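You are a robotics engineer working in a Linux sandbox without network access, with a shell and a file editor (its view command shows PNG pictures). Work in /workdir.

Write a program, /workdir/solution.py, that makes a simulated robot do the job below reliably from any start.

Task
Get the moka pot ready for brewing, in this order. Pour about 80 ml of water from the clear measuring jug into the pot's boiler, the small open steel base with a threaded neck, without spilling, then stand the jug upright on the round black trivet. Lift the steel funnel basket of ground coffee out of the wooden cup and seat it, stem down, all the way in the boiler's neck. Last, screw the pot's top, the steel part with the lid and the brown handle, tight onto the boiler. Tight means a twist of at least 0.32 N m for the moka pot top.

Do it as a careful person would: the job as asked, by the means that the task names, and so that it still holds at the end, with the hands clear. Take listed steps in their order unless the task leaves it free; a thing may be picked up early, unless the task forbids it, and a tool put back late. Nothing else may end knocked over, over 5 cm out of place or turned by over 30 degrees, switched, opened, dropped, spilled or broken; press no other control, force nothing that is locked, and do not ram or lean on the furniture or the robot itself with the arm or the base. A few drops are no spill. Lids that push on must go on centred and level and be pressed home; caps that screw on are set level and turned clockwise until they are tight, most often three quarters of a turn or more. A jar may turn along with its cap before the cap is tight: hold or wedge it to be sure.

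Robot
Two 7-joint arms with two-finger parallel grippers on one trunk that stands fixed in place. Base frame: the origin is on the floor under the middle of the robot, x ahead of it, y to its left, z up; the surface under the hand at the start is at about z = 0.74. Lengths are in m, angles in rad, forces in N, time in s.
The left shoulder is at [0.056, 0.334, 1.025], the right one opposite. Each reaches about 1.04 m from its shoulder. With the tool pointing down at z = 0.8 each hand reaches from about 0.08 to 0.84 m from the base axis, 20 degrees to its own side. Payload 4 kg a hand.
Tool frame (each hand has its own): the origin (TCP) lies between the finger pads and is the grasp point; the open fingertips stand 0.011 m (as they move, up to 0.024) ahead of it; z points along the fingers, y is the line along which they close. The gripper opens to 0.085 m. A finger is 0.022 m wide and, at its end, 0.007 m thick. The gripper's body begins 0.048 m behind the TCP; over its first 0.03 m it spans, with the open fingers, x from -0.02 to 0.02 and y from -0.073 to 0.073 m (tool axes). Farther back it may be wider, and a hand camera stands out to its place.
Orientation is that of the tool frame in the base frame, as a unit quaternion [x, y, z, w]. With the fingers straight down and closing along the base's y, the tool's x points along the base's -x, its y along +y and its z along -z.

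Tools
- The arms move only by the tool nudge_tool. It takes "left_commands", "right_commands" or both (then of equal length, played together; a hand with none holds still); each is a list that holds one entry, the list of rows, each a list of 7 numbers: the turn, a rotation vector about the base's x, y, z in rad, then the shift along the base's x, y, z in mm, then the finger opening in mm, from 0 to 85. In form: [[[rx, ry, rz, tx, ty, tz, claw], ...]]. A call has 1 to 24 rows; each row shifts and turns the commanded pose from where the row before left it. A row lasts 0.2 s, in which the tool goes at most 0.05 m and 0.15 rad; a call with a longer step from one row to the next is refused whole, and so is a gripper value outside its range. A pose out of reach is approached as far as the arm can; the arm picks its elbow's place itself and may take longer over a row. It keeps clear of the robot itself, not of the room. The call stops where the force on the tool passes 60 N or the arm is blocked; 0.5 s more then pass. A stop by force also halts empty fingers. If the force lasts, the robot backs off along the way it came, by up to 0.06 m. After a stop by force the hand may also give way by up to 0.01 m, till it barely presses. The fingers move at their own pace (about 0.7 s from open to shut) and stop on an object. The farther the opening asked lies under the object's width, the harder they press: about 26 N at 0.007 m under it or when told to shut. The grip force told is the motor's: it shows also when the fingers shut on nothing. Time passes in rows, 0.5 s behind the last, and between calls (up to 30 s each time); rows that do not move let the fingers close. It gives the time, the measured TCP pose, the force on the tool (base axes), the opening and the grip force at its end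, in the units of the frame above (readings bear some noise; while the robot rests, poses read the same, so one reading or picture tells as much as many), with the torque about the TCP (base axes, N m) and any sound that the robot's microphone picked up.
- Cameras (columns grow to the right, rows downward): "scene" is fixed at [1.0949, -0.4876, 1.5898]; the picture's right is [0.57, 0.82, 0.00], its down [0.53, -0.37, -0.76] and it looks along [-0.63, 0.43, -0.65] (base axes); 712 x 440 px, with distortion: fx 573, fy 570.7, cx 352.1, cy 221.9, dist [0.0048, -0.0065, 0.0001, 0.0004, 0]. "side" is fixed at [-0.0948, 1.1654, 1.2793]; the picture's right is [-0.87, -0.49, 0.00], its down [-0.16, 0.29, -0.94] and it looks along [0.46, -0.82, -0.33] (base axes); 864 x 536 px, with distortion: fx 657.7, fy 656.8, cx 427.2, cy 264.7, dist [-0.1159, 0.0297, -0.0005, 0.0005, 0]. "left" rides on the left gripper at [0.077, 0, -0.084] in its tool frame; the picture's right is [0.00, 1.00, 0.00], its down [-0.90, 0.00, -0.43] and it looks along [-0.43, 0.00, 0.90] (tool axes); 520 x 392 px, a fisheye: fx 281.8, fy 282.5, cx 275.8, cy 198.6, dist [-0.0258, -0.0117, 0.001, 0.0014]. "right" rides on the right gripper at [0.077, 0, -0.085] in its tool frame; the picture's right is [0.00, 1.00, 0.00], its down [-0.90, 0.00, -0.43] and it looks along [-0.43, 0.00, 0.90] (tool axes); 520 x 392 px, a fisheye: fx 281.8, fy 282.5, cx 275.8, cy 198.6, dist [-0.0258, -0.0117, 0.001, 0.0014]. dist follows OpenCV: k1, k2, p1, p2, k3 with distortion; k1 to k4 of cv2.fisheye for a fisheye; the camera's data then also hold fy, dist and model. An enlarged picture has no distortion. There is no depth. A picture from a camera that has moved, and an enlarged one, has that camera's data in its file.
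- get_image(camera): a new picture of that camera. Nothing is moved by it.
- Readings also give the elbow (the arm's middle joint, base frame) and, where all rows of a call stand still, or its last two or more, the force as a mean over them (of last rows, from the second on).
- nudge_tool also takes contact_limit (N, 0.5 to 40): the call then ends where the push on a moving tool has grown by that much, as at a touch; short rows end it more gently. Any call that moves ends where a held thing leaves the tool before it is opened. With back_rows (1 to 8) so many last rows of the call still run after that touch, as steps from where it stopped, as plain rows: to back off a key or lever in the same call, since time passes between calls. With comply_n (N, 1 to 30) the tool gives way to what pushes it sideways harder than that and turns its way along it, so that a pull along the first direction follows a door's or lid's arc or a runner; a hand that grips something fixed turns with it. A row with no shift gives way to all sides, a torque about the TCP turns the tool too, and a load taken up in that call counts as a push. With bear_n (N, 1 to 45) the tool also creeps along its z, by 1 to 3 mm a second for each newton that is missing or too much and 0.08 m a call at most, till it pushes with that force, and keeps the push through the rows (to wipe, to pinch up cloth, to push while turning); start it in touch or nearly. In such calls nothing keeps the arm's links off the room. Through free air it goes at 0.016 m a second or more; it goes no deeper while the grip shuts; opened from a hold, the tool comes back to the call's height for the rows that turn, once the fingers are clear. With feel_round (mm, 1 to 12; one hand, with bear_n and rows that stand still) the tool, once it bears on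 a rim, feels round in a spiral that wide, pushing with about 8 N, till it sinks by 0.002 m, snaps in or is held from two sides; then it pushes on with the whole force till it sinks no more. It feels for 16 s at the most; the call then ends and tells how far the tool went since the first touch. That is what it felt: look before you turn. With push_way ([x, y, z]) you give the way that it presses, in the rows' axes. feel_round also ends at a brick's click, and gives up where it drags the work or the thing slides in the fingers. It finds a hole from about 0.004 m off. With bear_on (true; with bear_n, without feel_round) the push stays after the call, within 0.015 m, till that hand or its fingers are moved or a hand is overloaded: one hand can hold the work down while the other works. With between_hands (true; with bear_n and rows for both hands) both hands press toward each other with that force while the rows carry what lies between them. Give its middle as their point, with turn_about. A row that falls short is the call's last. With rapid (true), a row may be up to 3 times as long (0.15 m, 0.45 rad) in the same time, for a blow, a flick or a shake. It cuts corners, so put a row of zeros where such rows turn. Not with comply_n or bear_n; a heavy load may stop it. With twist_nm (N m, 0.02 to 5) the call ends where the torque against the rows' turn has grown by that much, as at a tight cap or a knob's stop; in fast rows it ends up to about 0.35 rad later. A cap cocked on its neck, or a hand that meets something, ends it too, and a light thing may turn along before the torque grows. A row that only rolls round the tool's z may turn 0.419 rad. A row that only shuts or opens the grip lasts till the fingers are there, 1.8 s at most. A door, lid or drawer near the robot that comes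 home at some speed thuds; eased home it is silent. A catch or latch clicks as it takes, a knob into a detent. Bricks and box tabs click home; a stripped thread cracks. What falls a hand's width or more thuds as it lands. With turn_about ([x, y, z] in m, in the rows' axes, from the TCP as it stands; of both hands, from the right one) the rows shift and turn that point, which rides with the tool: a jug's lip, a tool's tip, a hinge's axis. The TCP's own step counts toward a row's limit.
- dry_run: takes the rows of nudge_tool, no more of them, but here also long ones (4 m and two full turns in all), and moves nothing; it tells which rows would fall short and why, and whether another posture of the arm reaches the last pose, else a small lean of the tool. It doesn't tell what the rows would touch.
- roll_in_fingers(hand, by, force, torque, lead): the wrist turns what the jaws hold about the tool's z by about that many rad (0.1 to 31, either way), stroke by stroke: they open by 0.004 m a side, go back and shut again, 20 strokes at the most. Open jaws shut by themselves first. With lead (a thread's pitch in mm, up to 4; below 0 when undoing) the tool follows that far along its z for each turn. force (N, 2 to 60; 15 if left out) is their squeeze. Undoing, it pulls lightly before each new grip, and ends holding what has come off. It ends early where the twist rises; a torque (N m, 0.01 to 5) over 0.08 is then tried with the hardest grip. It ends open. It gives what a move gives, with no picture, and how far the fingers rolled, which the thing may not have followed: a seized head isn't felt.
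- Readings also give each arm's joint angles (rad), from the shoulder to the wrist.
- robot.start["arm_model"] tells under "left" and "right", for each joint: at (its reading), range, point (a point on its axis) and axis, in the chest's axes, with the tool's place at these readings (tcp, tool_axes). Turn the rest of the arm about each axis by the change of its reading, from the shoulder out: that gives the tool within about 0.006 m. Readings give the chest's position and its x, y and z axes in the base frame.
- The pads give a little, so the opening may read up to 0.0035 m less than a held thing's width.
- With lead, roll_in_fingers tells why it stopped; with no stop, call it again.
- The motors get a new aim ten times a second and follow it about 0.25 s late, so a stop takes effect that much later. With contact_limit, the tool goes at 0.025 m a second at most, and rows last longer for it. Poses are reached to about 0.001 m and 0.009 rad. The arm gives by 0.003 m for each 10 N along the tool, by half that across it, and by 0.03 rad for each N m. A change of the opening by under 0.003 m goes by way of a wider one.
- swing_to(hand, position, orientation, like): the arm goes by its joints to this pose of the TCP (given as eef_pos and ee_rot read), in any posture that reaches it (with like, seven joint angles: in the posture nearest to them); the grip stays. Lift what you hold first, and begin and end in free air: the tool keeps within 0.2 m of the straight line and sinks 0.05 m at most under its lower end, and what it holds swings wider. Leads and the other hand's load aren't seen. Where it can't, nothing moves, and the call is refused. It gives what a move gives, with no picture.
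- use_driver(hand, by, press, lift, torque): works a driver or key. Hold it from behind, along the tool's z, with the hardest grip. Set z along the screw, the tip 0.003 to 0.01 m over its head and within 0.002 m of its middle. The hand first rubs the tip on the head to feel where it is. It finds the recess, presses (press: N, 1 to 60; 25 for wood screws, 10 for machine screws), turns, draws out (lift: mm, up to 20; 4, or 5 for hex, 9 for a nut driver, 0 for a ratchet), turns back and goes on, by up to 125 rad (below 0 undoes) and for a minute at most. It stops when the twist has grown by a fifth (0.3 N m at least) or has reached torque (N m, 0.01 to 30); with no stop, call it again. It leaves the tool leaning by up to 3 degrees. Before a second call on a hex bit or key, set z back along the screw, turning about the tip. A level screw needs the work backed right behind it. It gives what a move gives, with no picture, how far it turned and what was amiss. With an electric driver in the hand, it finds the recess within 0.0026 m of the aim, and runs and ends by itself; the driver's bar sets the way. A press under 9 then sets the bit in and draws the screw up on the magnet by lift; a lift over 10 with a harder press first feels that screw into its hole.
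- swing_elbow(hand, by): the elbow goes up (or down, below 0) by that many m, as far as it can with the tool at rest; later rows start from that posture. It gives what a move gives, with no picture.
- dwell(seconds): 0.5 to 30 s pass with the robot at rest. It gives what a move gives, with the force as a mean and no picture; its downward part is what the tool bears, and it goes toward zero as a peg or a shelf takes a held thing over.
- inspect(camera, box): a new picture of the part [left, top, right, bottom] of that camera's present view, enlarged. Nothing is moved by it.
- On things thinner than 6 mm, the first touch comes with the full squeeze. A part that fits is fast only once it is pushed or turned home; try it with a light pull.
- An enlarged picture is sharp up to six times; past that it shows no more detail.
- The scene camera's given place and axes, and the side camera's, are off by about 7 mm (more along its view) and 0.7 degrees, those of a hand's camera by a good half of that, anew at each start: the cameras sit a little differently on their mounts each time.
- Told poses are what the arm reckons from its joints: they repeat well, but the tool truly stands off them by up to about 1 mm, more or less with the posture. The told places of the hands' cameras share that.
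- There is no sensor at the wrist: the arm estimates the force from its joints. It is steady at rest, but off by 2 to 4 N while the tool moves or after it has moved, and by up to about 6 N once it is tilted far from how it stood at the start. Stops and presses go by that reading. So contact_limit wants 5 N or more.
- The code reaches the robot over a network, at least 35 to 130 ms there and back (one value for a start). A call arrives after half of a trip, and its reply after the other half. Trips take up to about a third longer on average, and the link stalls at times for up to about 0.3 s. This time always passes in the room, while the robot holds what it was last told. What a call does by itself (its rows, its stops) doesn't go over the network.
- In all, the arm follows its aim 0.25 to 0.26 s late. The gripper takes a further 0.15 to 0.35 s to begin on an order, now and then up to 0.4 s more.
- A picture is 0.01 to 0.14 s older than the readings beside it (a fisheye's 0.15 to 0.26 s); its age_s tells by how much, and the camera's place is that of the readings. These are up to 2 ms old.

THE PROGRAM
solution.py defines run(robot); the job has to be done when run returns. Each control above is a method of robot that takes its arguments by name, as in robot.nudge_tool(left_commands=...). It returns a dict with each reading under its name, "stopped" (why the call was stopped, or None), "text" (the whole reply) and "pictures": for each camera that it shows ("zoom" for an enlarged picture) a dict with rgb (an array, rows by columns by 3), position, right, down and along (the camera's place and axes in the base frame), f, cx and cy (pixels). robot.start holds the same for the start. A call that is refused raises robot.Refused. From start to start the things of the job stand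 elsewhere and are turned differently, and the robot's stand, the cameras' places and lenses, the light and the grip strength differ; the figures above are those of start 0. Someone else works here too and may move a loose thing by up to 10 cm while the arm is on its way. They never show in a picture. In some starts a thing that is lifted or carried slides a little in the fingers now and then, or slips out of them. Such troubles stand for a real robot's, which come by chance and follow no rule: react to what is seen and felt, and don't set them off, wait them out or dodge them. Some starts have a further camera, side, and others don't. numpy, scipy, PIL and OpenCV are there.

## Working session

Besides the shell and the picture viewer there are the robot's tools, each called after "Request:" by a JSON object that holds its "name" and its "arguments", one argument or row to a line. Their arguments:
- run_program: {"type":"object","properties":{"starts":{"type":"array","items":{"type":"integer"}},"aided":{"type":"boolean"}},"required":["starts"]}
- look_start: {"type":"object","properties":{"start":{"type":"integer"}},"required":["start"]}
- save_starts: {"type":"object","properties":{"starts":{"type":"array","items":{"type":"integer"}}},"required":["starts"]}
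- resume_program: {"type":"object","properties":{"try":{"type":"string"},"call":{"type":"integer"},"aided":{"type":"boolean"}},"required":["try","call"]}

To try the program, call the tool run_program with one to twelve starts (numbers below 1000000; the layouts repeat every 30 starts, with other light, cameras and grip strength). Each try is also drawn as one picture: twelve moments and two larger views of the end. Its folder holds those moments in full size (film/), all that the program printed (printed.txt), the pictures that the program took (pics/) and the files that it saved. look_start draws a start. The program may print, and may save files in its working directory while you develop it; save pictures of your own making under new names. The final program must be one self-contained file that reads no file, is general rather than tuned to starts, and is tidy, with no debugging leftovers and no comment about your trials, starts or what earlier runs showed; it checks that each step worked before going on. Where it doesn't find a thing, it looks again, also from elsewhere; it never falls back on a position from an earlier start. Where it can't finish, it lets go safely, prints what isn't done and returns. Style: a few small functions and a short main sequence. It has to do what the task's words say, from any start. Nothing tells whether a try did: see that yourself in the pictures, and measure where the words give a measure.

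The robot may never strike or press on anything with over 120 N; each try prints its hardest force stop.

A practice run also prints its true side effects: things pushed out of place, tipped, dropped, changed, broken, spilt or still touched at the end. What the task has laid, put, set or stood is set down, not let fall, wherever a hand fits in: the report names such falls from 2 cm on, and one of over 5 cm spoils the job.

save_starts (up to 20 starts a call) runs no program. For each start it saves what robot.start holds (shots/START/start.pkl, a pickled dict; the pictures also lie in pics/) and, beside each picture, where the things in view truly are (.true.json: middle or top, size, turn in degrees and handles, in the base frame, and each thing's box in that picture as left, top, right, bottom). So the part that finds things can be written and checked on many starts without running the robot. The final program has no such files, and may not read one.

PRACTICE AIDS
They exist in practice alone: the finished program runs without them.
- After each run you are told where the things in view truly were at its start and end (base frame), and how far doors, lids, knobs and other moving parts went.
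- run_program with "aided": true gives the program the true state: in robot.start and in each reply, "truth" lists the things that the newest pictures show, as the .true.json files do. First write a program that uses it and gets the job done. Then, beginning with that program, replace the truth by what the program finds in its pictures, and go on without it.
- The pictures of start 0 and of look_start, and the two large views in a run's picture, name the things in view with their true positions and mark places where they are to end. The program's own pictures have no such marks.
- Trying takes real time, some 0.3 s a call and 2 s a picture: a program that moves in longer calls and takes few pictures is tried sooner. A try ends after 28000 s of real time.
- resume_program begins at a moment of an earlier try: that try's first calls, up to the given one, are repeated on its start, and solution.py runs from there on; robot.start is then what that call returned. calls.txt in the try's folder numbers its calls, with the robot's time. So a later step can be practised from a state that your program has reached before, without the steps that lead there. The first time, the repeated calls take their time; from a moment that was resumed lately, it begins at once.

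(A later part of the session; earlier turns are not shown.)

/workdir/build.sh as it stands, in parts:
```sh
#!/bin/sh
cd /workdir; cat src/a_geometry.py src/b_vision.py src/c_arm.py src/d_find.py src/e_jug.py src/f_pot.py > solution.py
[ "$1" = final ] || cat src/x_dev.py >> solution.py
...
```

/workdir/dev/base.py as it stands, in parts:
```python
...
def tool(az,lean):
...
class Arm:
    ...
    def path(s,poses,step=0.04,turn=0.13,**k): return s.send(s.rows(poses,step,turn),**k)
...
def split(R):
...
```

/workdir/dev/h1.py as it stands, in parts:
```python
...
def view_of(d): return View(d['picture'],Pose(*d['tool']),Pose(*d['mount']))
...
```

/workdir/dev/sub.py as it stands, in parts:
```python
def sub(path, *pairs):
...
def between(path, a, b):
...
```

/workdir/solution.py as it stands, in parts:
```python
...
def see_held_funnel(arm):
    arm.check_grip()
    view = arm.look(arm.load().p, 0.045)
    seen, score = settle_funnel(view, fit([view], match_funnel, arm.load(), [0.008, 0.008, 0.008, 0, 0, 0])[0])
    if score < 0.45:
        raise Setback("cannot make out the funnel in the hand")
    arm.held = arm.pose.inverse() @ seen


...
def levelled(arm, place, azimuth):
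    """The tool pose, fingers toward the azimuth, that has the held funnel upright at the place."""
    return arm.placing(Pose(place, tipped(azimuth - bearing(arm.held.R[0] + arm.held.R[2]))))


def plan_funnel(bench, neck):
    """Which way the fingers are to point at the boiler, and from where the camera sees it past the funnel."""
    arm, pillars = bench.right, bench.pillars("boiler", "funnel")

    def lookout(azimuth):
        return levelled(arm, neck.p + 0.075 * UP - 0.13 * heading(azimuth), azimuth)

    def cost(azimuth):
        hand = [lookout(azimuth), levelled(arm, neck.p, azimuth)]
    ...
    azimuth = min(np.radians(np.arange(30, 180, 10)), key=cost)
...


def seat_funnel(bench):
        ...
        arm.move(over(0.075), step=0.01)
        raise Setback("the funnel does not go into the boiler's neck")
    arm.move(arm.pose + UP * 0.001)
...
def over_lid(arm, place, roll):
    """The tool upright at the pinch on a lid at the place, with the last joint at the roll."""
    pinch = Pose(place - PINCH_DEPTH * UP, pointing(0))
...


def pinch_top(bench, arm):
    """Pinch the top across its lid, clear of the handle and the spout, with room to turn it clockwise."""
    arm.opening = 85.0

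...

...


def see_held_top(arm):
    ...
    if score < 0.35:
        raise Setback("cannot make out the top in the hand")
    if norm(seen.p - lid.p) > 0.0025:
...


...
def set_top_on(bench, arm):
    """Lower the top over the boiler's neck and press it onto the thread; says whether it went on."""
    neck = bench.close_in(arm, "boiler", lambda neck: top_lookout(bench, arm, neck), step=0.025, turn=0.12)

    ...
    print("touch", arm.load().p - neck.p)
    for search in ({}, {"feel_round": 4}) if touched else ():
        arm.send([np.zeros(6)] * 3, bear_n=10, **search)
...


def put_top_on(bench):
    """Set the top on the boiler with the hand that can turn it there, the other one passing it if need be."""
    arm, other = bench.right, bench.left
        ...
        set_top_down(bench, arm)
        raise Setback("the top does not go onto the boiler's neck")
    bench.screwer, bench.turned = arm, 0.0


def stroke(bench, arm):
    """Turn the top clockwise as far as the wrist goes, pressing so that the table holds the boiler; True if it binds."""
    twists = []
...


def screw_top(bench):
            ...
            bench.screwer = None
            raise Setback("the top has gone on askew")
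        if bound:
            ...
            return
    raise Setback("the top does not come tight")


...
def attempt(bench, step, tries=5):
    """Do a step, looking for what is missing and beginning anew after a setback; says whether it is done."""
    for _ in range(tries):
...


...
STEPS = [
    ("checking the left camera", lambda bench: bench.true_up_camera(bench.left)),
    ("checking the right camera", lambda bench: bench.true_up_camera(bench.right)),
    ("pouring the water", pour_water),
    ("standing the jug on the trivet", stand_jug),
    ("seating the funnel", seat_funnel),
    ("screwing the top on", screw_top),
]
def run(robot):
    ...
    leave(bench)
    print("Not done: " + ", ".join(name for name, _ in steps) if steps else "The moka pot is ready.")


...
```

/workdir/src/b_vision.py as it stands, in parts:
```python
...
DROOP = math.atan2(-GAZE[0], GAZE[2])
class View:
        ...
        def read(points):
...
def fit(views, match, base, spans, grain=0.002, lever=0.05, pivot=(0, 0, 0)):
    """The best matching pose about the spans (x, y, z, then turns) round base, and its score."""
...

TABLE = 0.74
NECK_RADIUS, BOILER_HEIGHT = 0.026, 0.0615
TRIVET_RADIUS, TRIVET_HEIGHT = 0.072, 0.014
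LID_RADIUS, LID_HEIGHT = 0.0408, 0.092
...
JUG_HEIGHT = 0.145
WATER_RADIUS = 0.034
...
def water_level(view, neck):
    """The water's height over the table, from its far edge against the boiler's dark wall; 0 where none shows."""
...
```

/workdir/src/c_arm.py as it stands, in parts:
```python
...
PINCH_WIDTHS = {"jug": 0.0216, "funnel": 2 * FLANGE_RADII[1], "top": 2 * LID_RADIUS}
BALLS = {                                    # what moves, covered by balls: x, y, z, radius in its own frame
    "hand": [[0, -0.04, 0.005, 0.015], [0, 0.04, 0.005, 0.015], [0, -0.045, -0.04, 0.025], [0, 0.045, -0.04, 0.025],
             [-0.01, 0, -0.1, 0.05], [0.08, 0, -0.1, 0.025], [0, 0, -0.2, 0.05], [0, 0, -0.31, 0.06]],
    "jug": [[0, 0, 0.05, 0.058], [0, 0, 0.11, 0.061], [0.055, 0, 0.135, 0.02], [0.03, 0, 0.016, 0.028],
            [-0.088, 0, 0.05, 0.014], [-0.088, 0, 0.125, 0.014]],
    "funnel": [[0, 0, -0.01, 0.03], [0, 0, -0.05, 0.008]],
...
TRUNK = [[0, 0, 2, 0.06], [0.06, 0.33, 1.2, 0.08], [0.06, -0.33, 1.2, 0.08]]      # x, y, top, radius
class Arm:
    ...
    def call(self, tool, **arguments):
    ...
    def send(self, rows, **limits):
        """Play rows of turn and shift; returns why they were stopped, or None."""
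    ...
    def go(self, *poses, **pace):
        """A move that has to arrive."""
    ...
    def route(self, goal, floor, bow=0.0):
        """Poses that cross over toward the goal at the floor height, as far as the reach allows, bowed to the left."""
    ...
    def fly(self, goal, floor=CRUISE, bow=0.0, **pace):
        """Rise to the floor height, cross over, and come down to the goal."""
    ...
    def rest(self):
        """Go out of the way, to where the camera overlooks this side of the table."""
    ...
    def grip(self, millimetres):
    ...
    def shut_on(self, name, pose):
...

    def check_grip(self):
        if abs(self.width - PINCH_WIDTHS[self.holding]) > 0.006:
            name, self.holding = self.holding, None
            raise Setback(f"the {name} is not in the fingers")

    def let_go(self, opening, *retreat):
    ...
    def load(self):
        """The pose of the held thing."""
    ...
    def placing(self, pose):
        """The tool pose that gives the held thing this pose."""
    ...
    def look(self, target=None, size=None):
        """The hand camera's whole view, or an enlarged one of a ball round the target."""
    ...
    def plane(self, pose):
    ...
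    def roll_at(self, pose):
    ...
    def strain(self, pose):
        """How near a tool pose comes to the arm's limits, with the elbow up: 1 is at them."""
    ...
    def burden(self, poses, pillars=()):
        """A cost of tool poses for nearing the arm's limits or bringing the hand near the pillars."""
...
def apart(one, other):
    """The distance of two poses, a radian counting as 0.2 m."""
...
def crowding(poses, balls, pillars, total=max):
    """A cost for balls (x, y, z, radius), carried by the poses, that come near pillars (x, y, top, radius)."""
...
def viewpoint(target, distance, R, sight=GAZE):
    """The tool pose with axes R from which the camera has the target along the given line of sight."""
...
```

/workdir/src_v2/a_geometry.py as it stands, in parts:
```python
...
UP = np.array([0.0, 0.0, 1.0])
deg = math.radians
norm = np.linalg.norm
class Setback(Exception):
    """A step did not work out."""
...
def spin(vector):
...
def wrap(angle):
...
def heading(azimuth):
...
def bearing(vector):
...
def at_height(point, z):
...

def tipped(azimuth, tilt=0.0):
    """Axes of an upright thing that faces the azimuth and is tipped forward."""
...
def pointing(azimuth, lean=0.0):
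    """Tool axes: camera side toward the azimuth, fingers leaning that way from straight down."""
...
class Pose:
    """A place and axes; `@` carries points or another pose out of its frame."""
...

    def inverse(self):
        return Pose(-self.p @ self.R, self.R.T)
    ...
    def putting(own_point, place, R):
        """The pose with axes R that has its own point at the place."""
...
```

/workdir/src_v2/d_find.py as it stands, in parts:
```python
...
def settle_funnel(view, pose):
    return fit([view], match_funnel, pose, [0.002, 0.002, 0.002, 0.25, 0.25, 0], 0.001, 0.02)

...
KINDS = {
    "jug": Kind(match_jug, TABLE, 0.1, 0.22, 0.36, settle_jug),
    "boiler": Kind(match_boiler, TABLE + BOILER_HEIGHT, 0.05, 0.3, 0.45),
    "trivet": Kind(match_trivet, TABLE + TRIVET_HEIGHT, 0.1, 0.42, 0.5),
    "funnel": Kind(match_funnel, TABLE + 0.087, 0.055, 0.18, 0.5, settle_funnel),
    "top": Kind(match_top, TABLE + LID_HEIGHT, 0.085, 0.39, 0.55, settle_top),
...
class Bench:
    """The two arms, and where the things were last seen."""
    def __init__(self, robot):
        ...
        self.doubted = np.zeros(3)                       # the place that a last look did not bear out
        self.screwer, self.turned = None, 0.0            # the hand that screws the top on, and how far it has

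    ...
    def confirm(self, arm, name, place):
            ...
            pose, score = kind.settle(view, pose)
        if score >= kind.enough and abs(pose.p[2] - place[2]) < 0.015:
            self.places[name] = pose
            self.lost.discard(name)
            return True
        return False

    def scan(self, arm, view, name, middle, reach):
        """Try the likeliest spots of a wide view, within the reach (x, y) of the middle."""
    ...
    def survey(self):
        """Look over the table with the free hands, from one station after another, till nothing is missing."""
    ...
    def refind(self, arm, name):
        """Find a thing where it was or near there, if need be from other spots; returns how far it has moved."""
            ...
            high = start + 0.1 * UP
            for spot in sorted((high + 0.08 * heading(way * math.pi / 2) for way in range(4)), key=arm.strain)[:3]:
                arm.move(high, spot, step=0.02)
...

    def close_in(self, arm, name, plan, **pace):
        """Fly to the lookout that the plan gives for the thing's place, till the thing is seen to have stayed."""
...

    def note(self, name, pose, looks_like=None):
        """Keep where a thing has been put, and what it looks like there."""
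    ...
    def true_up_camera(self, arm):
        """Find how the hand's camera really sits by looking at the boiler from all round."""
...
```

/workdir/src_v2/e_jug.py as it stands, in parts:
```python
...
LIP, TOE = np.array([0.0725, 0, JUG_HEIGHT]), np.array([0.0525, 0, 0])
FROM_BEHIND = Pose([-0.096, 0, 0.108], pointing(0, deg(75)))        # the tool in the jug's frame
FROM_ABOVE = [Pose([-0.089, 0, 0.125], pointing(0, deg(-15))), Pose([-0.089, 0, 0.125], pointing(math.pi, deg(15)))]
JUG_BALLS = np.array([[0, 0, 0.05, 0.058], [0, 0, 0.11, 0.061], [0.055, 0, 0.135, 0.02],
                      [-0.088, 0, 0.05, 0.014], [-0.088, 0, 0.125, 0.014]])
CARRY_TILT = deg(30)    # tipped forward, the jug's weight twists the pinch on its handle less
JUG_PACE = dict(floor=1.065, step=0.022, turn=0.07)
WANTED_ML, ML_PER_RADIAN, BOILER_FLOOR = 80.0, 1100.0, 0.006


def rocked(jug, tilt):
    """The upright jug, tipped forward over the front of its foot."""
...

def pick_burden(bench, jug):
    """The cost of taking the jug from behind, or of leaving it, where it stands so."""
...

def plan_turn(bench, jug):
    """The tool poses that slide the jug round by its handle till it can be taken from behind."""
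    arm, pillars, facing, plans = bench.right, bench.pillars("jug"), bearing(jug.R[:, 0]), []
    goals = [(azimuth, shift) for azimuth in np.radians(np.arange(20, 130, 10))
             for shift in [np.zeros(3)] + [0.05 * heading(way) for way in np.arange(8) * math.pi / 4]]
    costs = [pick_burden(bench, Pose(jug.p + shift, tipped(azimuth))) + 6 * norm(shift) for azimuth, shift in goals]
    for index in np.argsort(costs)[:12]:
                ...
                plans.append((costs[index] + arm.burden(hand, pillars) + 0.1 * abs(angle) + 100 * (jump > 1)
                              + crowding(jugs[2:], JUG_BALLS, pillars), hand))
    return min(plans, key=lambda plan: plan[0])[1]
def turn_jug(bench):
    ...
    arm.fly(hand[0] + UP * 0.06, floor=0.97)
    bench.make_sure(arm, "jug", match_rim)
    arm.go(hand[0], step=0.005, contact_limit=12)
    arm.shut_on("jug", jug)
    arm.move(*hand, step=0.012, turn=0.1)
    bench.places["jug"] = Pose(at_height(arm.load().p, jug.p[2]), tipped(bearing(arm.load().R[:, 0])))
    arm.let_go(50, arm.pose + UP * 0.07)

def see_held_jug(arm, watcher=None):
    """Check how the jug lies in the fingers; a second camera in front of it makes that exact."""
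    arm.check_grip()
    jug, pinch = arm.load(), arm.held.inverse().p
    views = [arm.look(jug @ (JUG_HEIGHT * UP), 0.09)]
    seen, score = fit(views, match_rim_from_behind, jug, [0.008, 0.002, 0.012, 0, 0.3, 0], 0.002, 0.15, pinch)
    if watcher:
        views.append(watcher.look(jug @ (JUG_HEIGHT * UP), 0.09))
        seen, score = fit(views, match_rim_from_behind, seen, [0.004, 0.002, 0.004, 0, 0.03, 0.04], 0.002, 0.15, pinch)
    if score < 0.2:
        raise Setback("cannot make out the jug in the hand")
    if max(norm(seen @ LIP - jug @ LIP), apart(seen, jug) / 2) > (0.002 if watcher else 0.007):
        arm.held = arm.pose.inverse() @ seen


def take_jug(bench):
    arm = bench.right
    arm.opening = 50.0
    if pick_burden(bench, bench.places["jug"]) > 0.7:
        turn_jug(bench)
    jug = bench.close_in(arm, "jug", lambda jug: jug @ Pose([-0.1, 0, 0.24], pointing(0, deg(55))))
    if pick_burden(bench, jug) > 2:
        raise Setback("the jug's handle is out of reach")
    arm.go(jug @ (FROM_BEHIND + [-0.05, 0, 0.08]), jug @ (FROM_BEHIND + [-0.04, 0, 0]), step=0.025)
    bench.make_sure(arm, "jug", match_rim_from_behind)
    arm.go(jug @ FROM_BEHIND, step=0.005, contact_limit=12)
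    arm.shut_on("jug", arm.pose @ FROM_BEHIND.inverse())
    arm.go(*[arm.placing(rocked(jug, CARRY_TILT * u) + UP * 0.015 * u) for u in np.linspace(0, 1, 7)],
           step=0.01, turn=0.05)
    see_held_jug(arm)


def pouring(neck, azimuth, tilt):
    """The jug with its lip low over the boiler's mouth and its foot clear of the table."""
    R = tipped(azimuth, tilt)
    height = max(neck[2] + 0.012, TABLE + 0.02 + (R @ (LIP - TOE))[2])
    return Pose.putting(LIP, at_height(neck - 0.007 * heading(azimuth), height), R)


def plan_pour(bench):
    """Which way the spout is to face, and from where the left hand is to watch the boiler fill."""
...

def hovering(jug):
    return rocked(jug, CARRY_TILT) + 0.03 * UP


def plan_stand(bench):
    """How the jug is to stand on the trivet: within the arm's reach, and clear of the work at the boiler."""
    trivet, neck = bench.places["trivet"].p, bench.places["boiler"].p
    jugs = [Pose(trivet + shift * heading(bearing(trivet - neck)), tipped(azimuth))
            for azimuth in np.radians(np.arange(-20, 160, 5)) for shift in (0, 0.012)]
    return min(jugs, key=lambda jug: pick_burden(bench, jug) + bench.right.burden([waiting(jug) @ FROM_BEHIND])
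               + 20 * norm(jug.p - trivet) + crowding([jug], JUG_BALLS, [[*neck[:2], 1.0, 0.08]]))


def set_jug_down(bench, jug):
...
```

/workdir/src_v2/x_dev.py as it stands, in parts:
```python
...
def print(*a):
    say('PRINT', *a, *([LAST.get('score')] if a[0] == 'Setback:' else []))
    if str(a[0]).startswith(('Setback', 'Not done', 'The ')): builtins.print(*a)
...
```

View /tmp/m.png

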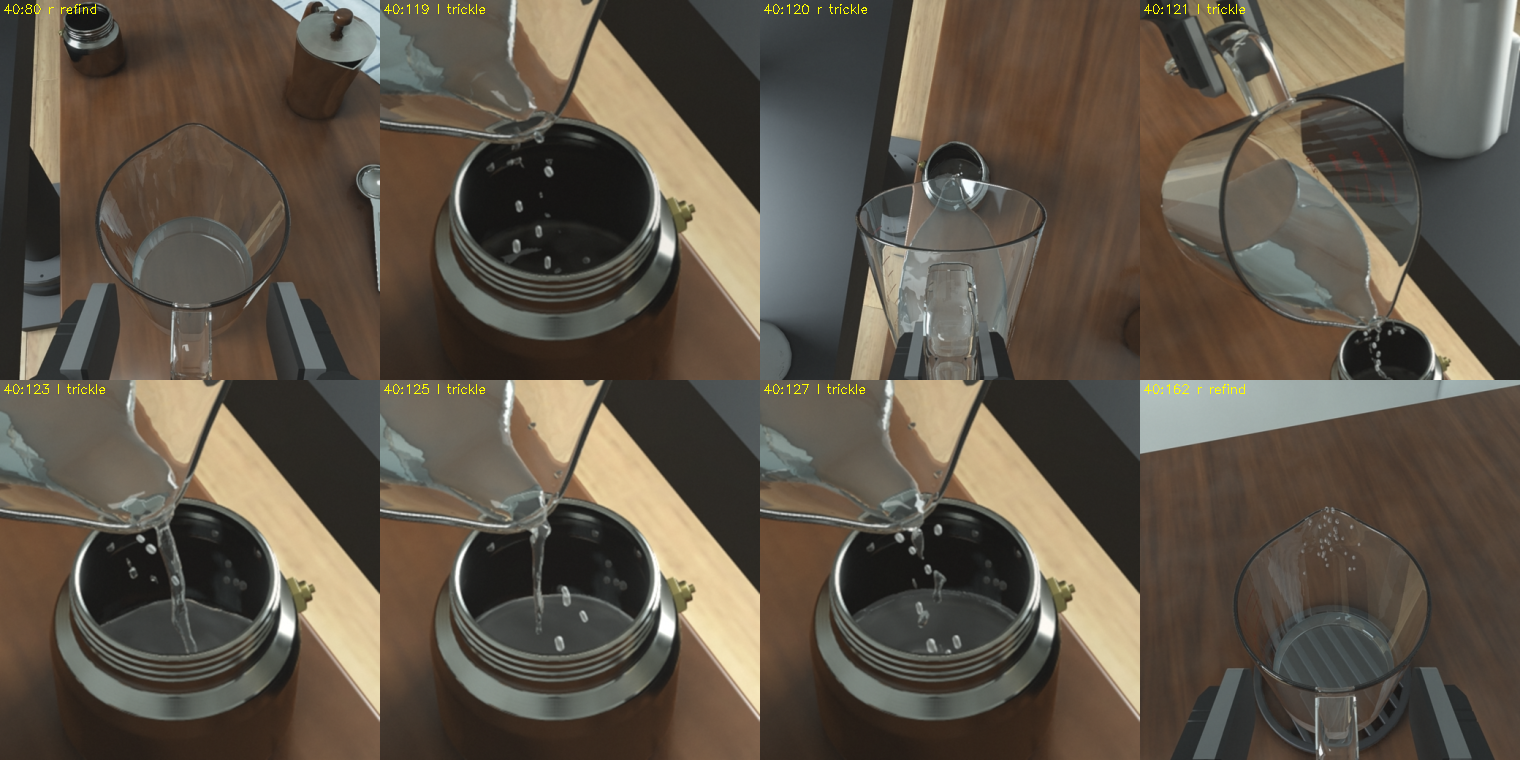

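```bash
cd /workdir; cat > dev/h2.py <<'EOF'
from h1 import *
E=[]
for r in ['034_start70','034_start95','034_start6']:
    line=''
    for k,d in enumerate(d for d in load('runs/'+r) if 'top' in d):
            v=view_of(d); t=v.tool.inverse()@Pose(*d['top'])
            lid=v.tool@Pose([0,0,-0.010],pointing(0))
            s,sc0=fit([v],match_held_top,lid,[0.006,0.002,0.012,0,0.45,0],0.002,0.04)
            s,sc=fit([v],match_lid,s,[0.003,0.001,0.004,0,0.1,0],0.001,0.04)
            s=v.tool.inverse()@s@Pose([0.0003,0,0.0008],tipped(0,deg(float(sys.argv[1]))))
            tl=lambda p: math.degrees(math.atan2(p.R[0,2],-p.R[2,2]))
            e=(s.p-t.p)*1000; b=(s@[0,0,-0.085]-t@[0,0,-0.085])*1000
            line+=f'{tl(s)-tl(t):4.1f}/{b[0]:.0f},{b[2]:.0f}/{sc:.2f} '
            if k%6<4: E.append([tl(s)-tl(t),*e,*b])
    print(line)
print(np.mean(E,0),np.std(E,0))
EOF
python dev/h2.py -1.2
```

```text
 0.8/-1,0/0.59  0.8/-2,0/0.64  0.6/-1,0/0.58 -0.0/-1,0/0.70 -1.0/-1,-0/0.45 -0.8/-0,1/0.68  0.9/-0,0/0.56 -0.1/1,0/0.66 -0.5/1,0/0.52 -0.4/1,1/0.72 53.5/-78,-9/0.42  0.8/-1,1/0.73 
-0.3/1,-0/0.64  0.7/-1,0/0.66 -0.3/1,-0/0.60 -0.3/-0,0/0.71 -0.1/1,-1/0.48 -1.4/1,1/0.73  0.5/0,-0/0.59 -0.1/-0,-0/0.69 -1.2/1,-0/0.57 -0.3/1,0/0.77 32.7/-46,-9/0.40 -0.7/1,1/0.77 
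-0.4/0,-1/0.61  0.5/-2,0/0.67 -0.3/-0,-0/0.60 -0.0/-2,1/0.73 -1.1/-2,1/0.48 -0.5/-1,0/0.68 -0.4/-1,-0/0.55  0.9/-2,0/0.64  0.2/-1,-0/0.53 -0.3/-0,0/0.75 -1.6/0,-1/0.53 -1.1/1,1/0.79 
[ 0.  -0.3 -0.5  0.1 -0.4 -0.5  0.1] [0.5 0.7 0.6 0.3 1.  0.7 0.3]
```

```bash
cd /workdir; cat > /tmp/e4.py <<'EOF'
import sys; sys.path.insert(0,'dev')
from sub import *
p='src/a_geometry.py'
sub(p,('''def tipped(azimuth''','''def nearby(*distances):
    """Level shifts: none, and by each distance in eight ways."""
    return [np.zeros(3)] + [far * heading(way * math.pi / 4) for far in distances for way in range(8)]


def tipped(azimuth'''),
('''    def inverse(self):''','''    def tilt(self):
        return math.acos(np.clip(self.R[2, 2], -1, 1))

    def upright(self, place):
        """An upright pose at the place that faces the same way."""
        return Pose(place, tipped(bearing(self.R[:, 0])))

    def inverse(self):'''))

p='src/c_arm.py'
sub(p,('''    def check_grip(self):
        if abs(self.width - PINCH_WIDTHS[self.holding]) > 0.006:
            name, self.holding = self.holding, None
            raise Setback(f"the {name} is not in the fingers")
''','''    def has_grip(self):
        return abs(self.width - PINCH_WIDTHS[self.holding]) < 0.006

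    def check_grip(self):
        if not self.has_grip():
            raise Setback(f"the {self.holding} is not in the fingers")
'''))

p='src/d_find.py'
sub(p,('[0.002, 0.002, 0.002, 0.25, 0.25, 0], 0.001, 0.02)','[0.002, 0.002, 0, 0.25, 0.25, 0], 0.001, 0.02)'),
('TABLE + 0.087','TABLE + 0.088'),
('''        self.screwer, self.turned''','''        self.poured_to = deg(52)                         # the jug's tilt up to which nothing more runs out
        self.screwer, self.turned'''),
('''        if score >= kind.enough and abs(pose.p[2] - place[2]) < 0.015:
            self.places[name] = pose
            self.lost.discard(name)
            return True
        return False
''','''        if score < kind.enough or abs(pose.p[2] - place[2]) > 0.015:
            return False
        self.places[name] = pose
        self.lost.discard(name)
        return True
'''),
('''(high + 0.08 * heading(way * math.pi / 2) for way in range(4))''','''(high + shift for shift in nearby(0.08)[1::2])'''),
(between(p,'    def close_in','    def note'),'''    def bring(self, arm, goal):
        """Take an empty hand to the goal high up, and a loaded one by a low and short way that is clear."""
        if not arm.holding:
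            return arm.fly(goal)
        pillars, low = [*self.pillars(arm.holding), *TRUNK], min(arm.pose.p[2], goal.p[2])

        def cost(choice):
            way = arm.route(goal, *choice)
            loads, places = [pose @ arm.held for pose in way], [pose.p for pose in (arm.pose, *way, goal)]
            return (arm.burden(way) + crowding(way, BALLS["hand"], pillars, sum)
                    + crowding(loads, BALLS[arm.holding], pillars, sum) + 5 * choice[0]
                    + 3 * norm(np.diff(places, axis=0), axis=1).sum() + 30 * max(0, *(NEAR_EDGE - load.p[0] for load in loads)))
        choices = [(low + lift, bow) for lift in (0, 0.025, 0.05, 0.08, 0.12, 0.17, 0.23)
                   for bow in (0, -0.12, 0.12, -0.25, 0.25, -0.45, 0.45)]
        arm.fly(goal, *min(choices, key=cost), step=0.024, turn=0.08)

    def close_in(self, arm, name, plan):
        """Go to the lookout that the plan gives for the thing's place, till the thing is seen to have stayed."""
        for _ in range(4):
            self.bring(arm, plan(self.places[name]))
            if self.refind(arm, name) < 0.02:
                return self.places[name]
        raise Setback(f"the {name} keeps moving")

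    def make_sure(self, arm, name):
        """A last look, past whatever is in the way by now, that the thing is still where it was."""
        kind, place = self.kinds[name], self.places[name]
        seen, score = fit([arm.look(place.p, kind.size)], kind.match, place, [0.012, 0.012, 0, 0, 0, 0])
        if (score < 0.25 or norm(seen.p - place.p) > 0.008) and norm(self.doubted - place.p) > 0.005:
            self.doubted = place.p
            raise Setback(f"the {name} seems to have been moved")

'''))
sub('src/b_vision.py',('TABLE = 0.74\n','TABLE, NEAR_EDGE = 0.74, 0.27         # the table\'s height, and the least x at which a thing is well on it\n'))

p='src/e_jug.py'
sub(p,(between(p,'JUG_BALLS = np','def rocked'),'''CARRY_TILT = deg(30)    # tipped forward, the jug's weight twists the pinch on its handle less
WANTED_ML, ML_PER_RADIAN, BOILER_FLOOR = 80.0, 1100.0, 0.0045


'''),
(between(p,'def pick_burden','def plan_turn'),'''def hovering(jug):
    return rocked(jug, CARRY_TILT) + 0.025 * UP


def pick_burden(bench, jug):
    """The cost of taking the jug from behind, or of leaving it, where it stands so."""
    hold = bench.right.held.inverse() if bench.right.holding else FROM_BEHIND
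    hand = [jug @ (hold + [-0.06, 0, 0]), jug @ hold, hovering(jug) @ hold]
    pillars, backward = bench.pillars("jug", "trivet"), max(0, -jug.R[:, 0] @ heading(deg(70)))
    return bench.right.burden(hand, pillars) + crowding([jug, hovering(jug)], BALLS["jug"], pillars) + 5 * backward


'''),
('''    goals = [(azimuth, shift) for azimuth in np.radians(np.arange(20, 130, 10))
             for shift in [np.zeros(3)] + [0.05 * heading(way) for way in np.arange(8) * math.pi / 4]]
''','''    goals = [(azimuth, shift) for azimuth in np.radians(np.arange(20, 130, 10)) for shift in nearby(0.05)]
'''),
('crowding(jugs[2:], JUG_BALLS','crowding(jugs[2:], BALLS["jug"]'),
('''    bench.make_sure(arm, "jug", match_rim)
''',''),
('''Pose(at_height(arm.load().p, jug.p[2]), tipped(bearing(arm.load().R[:, 0])))''','arm.load().upright(at_height(arm.load().p, jug.p[2]))'))
s=open(p).read()
s=s[:s.index('def see_held_jug')]+'''def see_held_jug(arm, watcher=None):
    """Note how the jug lies in the fingers; a second camera in front of it makes that exact."""
    arm.check_grip()
    jug, pinch = arm.load(), arm.held.inverse().p
    views = [arm.look(jug @ (JUG_HEIGHT * UP), 0.09)]
    seen, score = fit(views, match_rim_from_behind, jug, [0.008, 0.002, 0.012, 0, 0.3, 0], 0.002, 0.15, pinch)
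    if score < 0.25:
        seen, score = fit(views, match_rim_from_behind, jug, [0.024, 0, 0.024, 0, 0.6, 0], 0.003, 0.12, pinch)
    if watcher:
        views.append(watcher.look(jug @ (JUG_HEIGHT * UP), 0.09))
        seen, score = fit(views, match_rim_from_behind, seen, [0.004, 0.002, 0.004, 0, 0.05, 0], 0.002, 0.15, pinch)
    if score < 0.2:
        raise Setback("cannot make out the jug in the hand")
    if max(norm(seen @ LIP - jug @ LIP), apart(seen, jug) / 2) > (0.003 if watcher else 0.007):
        arm.held = arm.pose.inverse() @ seen
    if norm(arm.held.inverse().p - FROM_BEHIND.p) > 0.018 or apart(arm.held.inverse(), FROM_BEHIND) > 0.06:
        raise Setback("the jug has slid far in the fingers")


def take_jug(bench):
    arm = bench.right
    arm.opening = 50.0
    if pick_burden(bench, bench.places["jug"]) > 0.7:
        turn_jug(bench)
    jug = bench.close_in(arm, "jug", lambda jug: jug @ Pose([-0.1, 0, 0.24], pointing(0, deg(55))))
    if pick_burden(bench, jug) > 2:
        raise Setback("the jug's handle is out of reach")
    arm.go(jug @ (FROM_BEHIND + [-0.05, 0, 0.07]), step=0.025)
    arm.go(jug @ (FROM_BEHIND + [-0.04, 0, 0]), jug @ FROM_BEHIND, step=0.005, contact_limit=12)
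    arm.shut_on("jug", arm.pose @ FROM_BEHIND.inverse())
    arm.go(*[arm.placing(rocked(jug, CARRY_TILT * u) + UP * 0.025 * u) for u in np.linspace(0, 1, 7)],
           step=0.01, turn=0.05)
    see_held_jug(arm)


def set_jug_down(bench, jug):
    """Set the front of the foot down first, rock the jug upright, and leave it backward."""
    arm = bench.right
    for lift in (0, 0.008, 0.016):
        rocking = [rocked(jug, arm.load().tilt() * u) + UP * (lift + 0.004 * u) for u in np.linspace(1, 0, 7)]
        arm.move(*map(arm.placing, rocking), step=0.005, turn=0.04, contact_limit=20)
        if apart(arm.load(), rocking[-1]) < 0.015:
            break
    bench.note("jug", jug)
    back = arm.pose + -0.05 * jug.R[:, 0]
    arm.let_go(50, back, back + UP * 0.08)


def park_jug(bench, arm):
    """Stand the jug on a free spot of the table near where it is."""
    here = arm.load().upright(at_height(arm.load().p, TABLE))

    def cost(jug):
        return (pick_burden(bench, jug) + crowding([jug], BALLS["jug"], bench.pillars("jug"))
                + 6 * norm(jug.p - here.p) + 100 * max(0, NEAR_EDGE - jug.p[0]))
    jug = min((here + shift for shift in nearby(0.06, 0.12, 0.18)), key=cost)
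    bench.bring(arm, arm.placing(hovering(jug)))
    set_jug_down(bench, jug)


def pouring(neck, azimuth, tilt):
    """The jug with its lip low over the boiler's mouth and its foot clear of the table."""
    R = tipped(azimuth, tilt)
    height = max(neck[2] + 0.014, TABLE + 0.022 + (R @ (LIP - TOE))[2])
    return Pose.putting(LIP, at_height(neck - 0.007 * heading(azimuth), height), R)


def waiting(neck, azimuth):
    """The jug a little short of the boiler, before the pour and after it."""
    return pouring(neck, azimuth, CARRY_TILT) + (0.003 * UP - 0.08 * heading(azimuth))


def plan_pour(bench):
    """Which way the spout is to face, and from where the left hand is to watch the boiler fill."""
    neck, pillars = bench.places["boiler"].p, bench.pillars("jug", "boiler")

    def pour_cost(azimuth):
        jugs = [waiting(neck, azimuth), *(pouring(neck, azimuth, deg(tilt)) for tilt in (30, 50, 70))]
        return (bench.right.burden([jug @ FROM_BEHIND for jug in jugs], pillars) + crowding(jugs, BALLS["jug"], pillars)
                + (azimuth - deg(90)) ** 2 + 30 * max(0, NEAR_EDGE - jugs[0].p[0]))
    azimuth = min(np.radians(np.arange(40, 150, 5)), key=pour_cost)
    watches = [(turn, viewpoint(neck, distance, pointing(azimuth + math.pi + turn, deg(38) + DROOP)))
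               for turn in np.radians(np.arange(-70, 71, 10)) for distance in (0.3, 0.38)]
    return azimuth, min(watches, key=lambda watch: bench.left.burden([watch[1]], pillars) + 0.3 * watch[0] ** 2)[1]


def bring_jug(bench):
    """Carry the jug up to the boiler, the left hand watching; returns the way that the spout faces."""
    left, right = bench.left, bench.right
    for _ in range(4):
        bench.close_in(left, "boiler", lambda neck: plan_pour(bench)[1])
        azimuth = plan_pour(bench)[0]
        bench.bring(right, right.placing(waiting(bench.places["boiler"].p, azimuth)))
        see_held_jug(right)
        if bench.refind(left, "boiler") < 0.015:
            return azimuth
    raise Setback("the boiler keeps moving")


def millilitres(arm, neck):
    """The water in the boiler, as the arm's camera sees it."""
    view = arm.look(neck, 0.045)
    seen, score = fit([view], match_neck, Pose(neck), [0.004, 0.004, 0, 0, 0, 0], 0.001)
    if score < 0.3 or norm(seen.p - neck) > 0.005:
        raise Setback("the boiler has moved")
    return max(0.0, water_level(view, seen.p) - BOILER_FLOOR) * math.pi * WATER_RADIUS ** 2 * 1e6


def trickle(bench, azimuth, water):
    """Tip the jug a little further whenever the flow ebbs, and back once the boiler nears the wanted level."""
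    left, right, neck = bench.left, bench.right, bench.places["boiler"].p

    def tip(*tilts, step=0.012, turn=0.05):
        return right.move(*[right.placing(pouring(neck, azimuth, tilt)) for tilt in tilts], step=step, turn=turn)

    def tip_and_watch(*tilts):
        """Returns the tilt that the jug has come to, after making up for a slide in the fingers."""
        if tilts[-1] > deg(72) or tip(*tilts):
            raise Setback("the pour does not go as it should")
        see_held_jug(right, left)
        tilt = min(tilts[-1], right.load().tilt())
        if apart(right.load(), pouring(neck, azimuth, tilt)) > 0.003:
            tip(tilt)
        return tilt
    tilt, rise = deg(50), 0.0
    try:
        tilt = tip_and_watch(*np.linspace(CARRY_TILT, tilt, 4))
        while water + 0.5 * np.clip(rise, 0, 12) < WANTED_ML - 2:
            if rise < 3:
                further = np.clip(0.8 * (WANTED_ML - water) / ML_PER_RADIAN, deg(0.5), deg(1.5))
                tilt = tip_and_watch(max(tilt + further, min(tilt + deg(4), bench.poured_to)))
            else:
                right.call("dwell", seconds=0.5)
            before, water = water, millilitres(left, neck)
            rise = water - before
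    finally:
        bench.poured_to = max(bench.poured_to, tilt - deg(2))
        tip(*np.linspace(tilt - deg(6), CARRY_TILT, 5))


def pour_water(bench):
    if not bench.right.holding:
        take_jug(bench)
    azimuth, neck = bring_jug(bench), bench.places["boiler"].p
    water = millilitres(bench.left, neck)
    if water < WANTED_ML - 9:
        trickle(bench, azimuth, water)
        water = millilitres(bench.left, neck)
    if water < WANTED_ML - 9:
        raise Setback("the boiler holds too little water")
    print(f"The boiler holds about {water:.0f} ml of water" + (", which is too much." if water > WANTED_ML + 15 else "."))


def plan_stand(bench):
    """How the jug is to stand on the trivet: within the arm's reach, and clear of the work at the boiler."""
    trivet, neck = bench.places["trivet"].p, bench.places["boiler"].p
    jugs = [Pose(trivet + shift * heading(bearing(trivet - neck)), tipped(azimuth))
            for azimuth in np.radians(np.arange(-20, 160, 5)) for shift in (0, 0.012)]
    return min(jugs, key=lambda jug: pick_burden(bench, jug) + 20 * norm(jug.p - trivet)
               + crowding([jug], BALLS["jug"], [[*neck[:2], 1.0, 0.08]]))


def stand_jug(bench):
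    left, right = bench.left, bench.right
    left.rest()
    if not right.holding:
        take_jug(bench)
    bench.bring(right, right.placing(waiting(bench.places["boiler"].p, plan_pour(bench)[0])))
    see_held_jug(right)
    bench.refind(left, "trivet")
    jug = plan_stand(bench)
    bench.bring(right, right.placing(hovering(jug)))
    bench.make_sure(left, "trivet")
    see_held_jug(right)
    set_jug_down(bench, jug)
    right.go(jug @ Pose([-0.11, 0, 0.24], pointing(0, deg(58))))
    if bench.refind(right, "jug") > 0.025:
        raise Setback("the jug does not stand in the middle of the trivet")
'''
open(p,'w').write(s)
EOF
python /tmp/e4.py
cat > src/f_pot.py <<'EOF'


# ---------------------------------------------------------------- the funnel

TIP_EDGE = np.array([-0.011, 0, 0.0204])        # the lower edge of slanting fingertips, tool frame
FLANGE_OVER_TIPS, SEATED = 0.0105, 0.002 * UP   # as far as the cup lets the tips go; the flange over the neck's edge


def funnel_grasp(bench, funnel):
    """A slanting pinch on the flange's edge, with the fingertips just above the cup and the wrist well bent."""
    arm, pillars = bench.right, bench.pillars("funnel")

    def cost(grasp):
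        straight = max(0, deg(30) - wrap(bearing(grasp.R[:, 2]) - arm.plane(grasp)))
        askew = grasp.R[:, 1] @ funnel.R[:, 2]
        return arm.burden([grasp, grasp + UP * 0.07], pillars) + (askew / 0.1) ** 2 + 6 * straight
    return min((Pose.putting(TIP_EDGE, funnel.p - FLANGE_OVER_TIPS * UP + 0.001 * heading(way), pointing(way, deg(lean)))
                for way in np.radians(np.arange(0, 150, 4)) for lean in (50, 60)), key=cost)


def see_funnel(arm, expected):
    view = arm.look(expected.p, 0.045)
    rough, _ = fit([view], match_funnel, expected, [0.008, 0.008, 0.008, 0, 0, 0])
    seen, score = fit([view], match_funnel, rough, [0.002, 0.002, 0.002, 0.25, 0.25, 0], 0.001, 0.02)
    if score < 0.45:
        raise Setback("cannot make out the funnel")
    return seen


def see_held_funnel(arm):
    arm.check_grip()
    arm.held = arm.pose.inverse() @ see_funnel(arm, arm.load())


def levelled(arm, place, azimuth):
    """The tool pose, fingers toward the azimuth, that has the held funnel upright at the place."""
    return arm.placing(Pose(place, tipped(azimuth - bearing(arm.held.R[0] + arm.held.R[2]))))


def take_funnel(bench):
    arm = bench.right
    arm.opening, arm.wrist_flipped = 64.0, True

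    def lookout(funnel):
        grasp = funnel_grasp(bench, funnel)
        return grasp + (0.07 * UP - 0.04 * grasp.R[:, 2])
    funnel = bench.close_in(arm, "funnel", lookout)
    bench.scan(arm, arm.look(), "jar", funnel.p, [0.14, 0.14])
    grasp = funnel_grasp(bench, funnel)
    arm.fly(grasp + UP * 0.025, floor=0.9, step=0.02)
    bench.make_sure(arm, "funnel")
    arm.go(grasp, step=0.004, contact_limit=12)
    arm.shut_on("funnel", funnel)
    arm.go(grasp + funnel.R[:, 2] * 0.02, levelled(arm, funnel.p + UP * 0.07, bearing(grasp.R[:, 2])),
           step=0.012, turn=0.05)
    see_held_funnel(arm)


def plan_funnel(bench, neck):
    """Which way the fingers are to point at the boiler, and from where the camera sees it past the funnel."""
    arm, pillars = bench.right, bench.pillars("boiler", "funnel")

    def lookout(azimuth):
        return levelled(arm, neck.p + 0.075 * UP - 0.12 * heading(azimuth), azimuth)

    def cost(azimuth):
        hand = [lookout(azimuth), levelled(arm, neck.p, azimuth)]
        return arm.burden(hand, pillars) + crowding([hand[0] @ arm.held], BALLS["funnel"], pillars) + 0.1 * azimuth
    azimuth = min(np.radians(np.arange(30, 180, 10)), key=cost)
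    return azimuth, lookout(azimuth)


def insert_funnel(bench):
    """Lower the funnel into the boiler till the fingertips are at the neck, and let it settle."""
    arm = bench.right
    if not arm.holding:
        take_funnel(bench)
    neck = bench.close_in(arm, "boiler", lambda neck: plan_funnel(bench, neck)[1])
    azimuth = plan_funnel(bench, neck)[0]

    def over(lift):
        return levelled(arm, neck.p + UP * lift, azimuth)
    see_held_funnel(arm)
    arm.go(over(0.075), step=0.02)
    arm.go(over(0.042), step=0.005, contact_limit=10)
    see_held_funnel(arm)
    arm.move(over(0.038), over((arm.load().p - arm.pose @ TIP_EDGE)[2] + 0.002), step=0.003, contact_limit=10)
    if arm.load().p[2] > neck.p[2] + 0.02:
        arm.move(over(0.075), step=0.01)
        raise Setback("the funnel does not go into the boiler's neck")
    del bench.places["funnel"]
    arm.let_go(66, arm.pose + UP * 0.06)


def seat_funnel(bench):
    """See that the funnel is all the way in, and press its flange home with the fingertips if it is not."""
    arm, home = bench.right, bench.places["boiler"] + SEATED
    arm.go(Pose.putting(TIP_EDGE, home.p + UP * 0.06, arm.pose.R), step=0.02)
    funnel = see_funnel(arm, home)
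    place = at_height(funnel.p, home.p[2])
    if funnel.p[2] > place[2] + 0.003 or funnel.tilt() > deg(5):
        arm.grip(50)
        arm.move(Pose.putting(TIP_EDGE, place - UP * 0.005, arm.pose.R), step=0.004, contact_limit=10)
        if (arm.pose @ TIP_EDGE)[2] > place[2] + 0.003:
            raise Setback("the funnel does not go all the way in")
        arm.let_go(66, arm.pose + UP * 0.06)
    bench.note("boiler", Pose(place), KINDS["funnel"]._replace(settle=None))


# ---------------------------------------------------------------- the top

PINCH = Pose([0, 0, -0.016], pointing(0))       # the tool in the frame of the lid, and the lid in the tool's
FOOT = -LID_HEIGHT * UP
LID_SEEN = Pose([0, 0, 0.0008], tipped(0, deg(-1.2)))       # a held lid's dome hides a little of its far edge
SCREWED_HEIGHT = 0.0795                         # the lid over the funnel's flange
STROKE, LEAST_TURN = 2.6, 3.6                   # the last joint's way to either side; the thread binds after more
PRESS, LAST_PRESS, TIGHT = 45.0, 54.0, 0.36     # N, N, N m
CLOCKWISE = np.array([0, 0, -0.1, 0, 0, 0])


def over_lid(arm, place, roll=0.0):
    """The tool upright at the pinch on a lid at the place, with the last joint at the roll."""
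    return Pose(place, tipped(arm.plane(Pose(place) @ PINCH) + roll)) @ PINCH


def pinch_top(bench, arm):
    """Pinch the top across its lid, clear of the handle and the spout, with room to turn it clockwise."""
    arm.opening = 85.0

    def grasp(top):
        grasps = [top @ Pose(R=tipped(azimuth + deg(skew))) @ PINCH for azimuth in (0, math.pi) for skew in (0, -20, 20)]
        return min(grasps, key=lambda pose: abs(arm.roll_at(pose) - 1.8) + 1.5 * abs(pose.R[:, 0] @ top.R[:, 1]))

    def lookout(top):
        R, across = grasp(top).R, heading(arm.plane(grasp(top)) - math.pi / 2)
        return min((Pose(top.p + UP * 0.12, spin(deg(lean) * across) @ R) for lean in (0, 15)), key=arm.strain)
    top = bench.close_in(arm, "top", lookout)
    arm.fly(grasp(top) + top.R[:, 2] * 0.05, floor=0.9, step=0.02)
    bench.make_sure(arm, "top")
    arm.go(grasp(top), step=0.004, contact_limit=12)
    arm.shut_on("top", top)


def see_held_top(arm):
    """Note how the top lies in the fingers."""
    arm.check_grip()
    top, lid = arm.load(), arm.pose @ (PINCH + 0.007 * UP)
    view = arm.look(lid.p, 0.06)
    rough, _ = fit([view], match_held_top, lid, [0.006, 0.002, 0.012, 0, 0.45, 0], 0.002, 0.04)
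    seen, score = fit([view], match_lid, rough, [0.003, 0.001, 0.004, 0, 0.1, 0], 0.001, 0.04)
    if score < 0.43:
        raise Setback("cannot make out the top in the hand")
    seen = seen @ LID_SEEN @ Pose(R=tipped(bearing(lid.R.T @ top.R[:, 0])))
    if norm(seen @ FOOT - top @ FOOT) > 0.003:
        arm.held = arm.pose.inverse() @ seen
    if arm.held.p[2] > -0.005 or arm.held.tilt() < deg(168):
        raise Setback("the top has slid far in the fingers")


def take_top(bench, arm):
    pinch_top(bench, arm)
    arm.go(arm.placing(arm.load().upright(at_height(arm.load().p, TABLE + LID_HEIGHT + 0.022))), step=0.006, turn=0.06)
    see_held_top(arm)


def park_top(bench, arm, *other):
    """Stand the top on a free spot of the table near where it is, one that the other hand reaches too."""
    here = arm.load().upright(at_height(arm.load().p, TABLE + LID_HEIGHT))

    def cost(top):
        return (sum(hand.burden([over_lid(hand, top.p)], bench.pillars("top")) for hand in (arm, *other))
                + crowding([top], [[0, 0, -0.045, 0.08]], bench.pillars("top"))
                + 2 * norm(top.p - here.p) + 100 * max(0, NEAR_EDGE - top.p[0]))
    top = min((here + shift for shift in nearby(0.05, 0.1, 0.15, 0.2)), key=cost)
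    bench.bring(arm, arm.placing(top + UP * 0.022))
    arm.move(arm.placing(top + UP * -0.015), step=0.003, contact_limit=10)
    arm.move(arm.pose + UP * 0.002)
    bench.note("top", top)
    arm.let_go(85, arm.pose @ Pose(-0.08 * UP))


def top_lookout(bench, arm, neck):
    """From where, with the top low beside the boiler, the camera sees the funnel in it."""
    pillars, lid = bench.pillars("top"), at_height(neck.p, TABLE + LID_HEIGHT + 0.022)

    def cost(pose):
        return (arm.burden([pose], pillars) + crowding([pose @ arm.held], BALLS["top"], pillars)
                + 2 * norm(pose.p - arm.pose.p) + 0.1 * abs(arm.roll_at(pose) - arm.roll)
                + 30 * max(0, NEAR_EDGE - pose.p[0]))
    besides = [over_lid(arm, lid, roll) @ Pose([-0.055, aside, 0])
               for roll in np.linspace(-0.4, STROKE, 11) for aside in (-0.095, 0.095)]
    return min((arm.placing((pose @ arm.held).upright(at_height(pose.p, lid[2]))) for pose in besides), key=cost)


def set_top_on(bench, arm):
    """Lower the top over the boiler's neck and press it onto the thread; says whether it went on."""
    neck = bench.close_in(arm, "boiler", lambda neck: top_lookout(bench, arm, neck))

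    def over(lift):
        return arm.placing(arm.load().upright(neck.p + UP * (LID_HEIGHT + lift)))
    see_held_top(arm)
    arm.go(Pose(at_height(arm.pose.p, over(0.015).p[2]), over(0.015).R), over(0.015), step=0.018)
    see_held_top(arm)
    touched = arm.move(over(0.012), over(-0.016), step=0.003, contact_limit=10)
    for search in ({}, {"feel_round": 4}) if touched else ():
        arm.send([np.zeros(6)] * 3, bear_n=10, **search)
        see_held_top(arm)
        if abs(arm.load().p[2] - neck.p[2] - SCREWED_HEIGHT - 0.003) < 0.005:
            return True
    arm.move(over(0.02), step=0.01)
    return False


def leave_top_on(bench, arm):
    height = bench.places["boiler"].p[2] + SCREWED_HEIGHT
    bench.note("top", arm.load().upright(at_height(arm.load().p, height)))
    arm.let_go(85, arm.pose + UP * 0.06)


def put_top_on(bench):
    """Set the top on the boiler with the hand that can turn it there, the other one passing it if need be."""
    arm, other = bench.right, bench.left
    if arm.strain(over_lid(arm, bench.places["boiler"].p + UP * LID_HEIGHT)) > 0.88:
        arm, other = other, arm
    if not (arm.holding or other.holding) and arm.strain(over_lid(arm, bench.places["top"].p)) > 0.88:
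        take_top(bench, other)
    if other.holding:
        park_top(bench, other, arm)
    other.rest()
    if not arm.holding:
        take_top(bench, arm)
    if not set_top_on(bench, arm):
        park_top(bench, arm)
        raise Setback("the top does not go onto the boiler's neck")
    bench.screwer, bench.turned = arm, 0.0
    if arm.pose.tilt() < deg(178.5):
        leave_top_on(bench, arm)


def stroke(bench, arm):
    """Turn the top clockwise as far as the wrist goes, pressing so that the table holds the boiler; True if it binds."""
    twists = []
    while arm.roll > 0.2 - STROKE:
        start = arm.pose
        arm.send([CLOCKWISE] * 4, bear_n=PRESS if bench.turned > 1.2 else 15)
        bench.turned += wrap(bearing(start.R[:, 0]) - bearing(arm.pose.R[:, 0]))
        twists.append(arm.torque[2])
        arm.check_grip()
        if len(twists) > 3 and np.mean(twists[-3:]) > TIGHT:
            return True
    return False


def screw_top(bench):
    if not bench.screwer:
        put_top_on(bench)
    arm = bench.screwer
    for _ in range(4):
        if not arm.holding:
            pinch_top(bench, arm)
        bound = stroke(bench, arm)
        if bound and bench.turned < LEAST_TURN:
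            arm.send([-CLOCKWISE] * int(10 * bench.turned), bear_n=10)
            arm.go(arm.pose + UP * 0.04, step=0.005)
            bench.screwer = None
            raise Setback("the top has gone on askew")
        if bound:
            arm.send([[0, 0, 0, 0, 0, -np.clip((LAST_PRESS - arm.force[2]) * 0.3, 0, 3.5)], *[CLOCKWISE] * 3])
        leave_top_on(bench, arm)
        if bound:
            return
    raise Setback("the top does not come tight")


# ---------------------------------------------------------------- the job

def put_down(bench, arm):
    """Leave what the hand holds where it is safe."""
    if arm.holding == "jug":
        park_jug(bench, arm)
    elif arm.holding == "funnel":
        home = arm.placing(bench.places["funnel"])
        bench.bring(arm, home + UP * 0.07)
        arm.move(home, step=0.003, contact_limit=10)
        arm.let_go(66, arm.pose + UP * 0.07)
    elif arm.holding == "top":
        (leave_top_on if bench.screwer else park_top)(bench, arm)


def recover(bench, arm):
    """After a setback: put down what the hand no longer holds well, and lift an empty hand off its work."""
    if arm.holding and not arm.has_grip():
        bench.lost.add(arm.holding)
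        arm.holding = None
    if arm.holding:
        try:
            {"jug": see_held_jug, "funnel": see_held_funnel, "top": see_held_top}[arm.holding](arm)
        except Setback:
            put_down(bench, arm)
    if not arm.holding:
        arm.let_go(85, Pose(at_height(arm.pose.p, max(arm.pose.p[2], 0.95)), arm.pose.R))


def attempt(bench, step, tries=8):
    """Do a step, looking for what is missing and beginning anew after a setback; says whether it is done."""
    for count in range(tries):
        try:
            for arm in (bench.left, bench.right) if count else ():
                recover(bench, arm)
            if bench.lost:
                bench.survey()
            step(bench)
            return True
        except (Setback, bench.robot.Refused) as setback:
            print("Setback:", setback)
    return False


def leave(bench, arm):
    """Let go safely and take the hand out of the way."""
    for move in (put_down, lambda bench, arm: arm.rest()) * 2:
        try:
            move(bench, arm)
        except (Setback, bench.robot.Refused) as setback:
            print("Setback:", setback)


STEPS = [
    ("checking the left camera", lambda bench: bench.true_up_camera(bench.left)),
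    ("checking the right camera", lambda bench: bench.true_up_camera(bench.right)),
    ("pouring the water", pour_water),
    ("standing the jug on the trivet", stand_jug),
    ("putting the funnel into the boiler", insert_funnel),
    ("seating the funnel", seat_funnel),
    ("screwing the top on", screw_top),
]


def run(robot):
    bench, steps = Bench(robot), list(STEPS)
    while steps and attempt(bench, steps[0][1]):
        steps.pop(0)
    for arm in (bench.left, bench.right):
        leave(bench, arm)
    print("Not done: " + ", ".join(name for name, _ in steps) if steps else "The moka pot is ready.")
EOF
./build.sh; python - <<'EOF'
exec(''.join(open(f'/workdir/src/{f}.py').read() for f in 'a_geometry b_vision c_arm d_find e_jug f_pot'.split()))
print(PINCH.inverse().p, np.allclose(PINCH.inverse().R, PINCH.R))
EOF
```

```text
[ 0.     0.    -0.016] True
```

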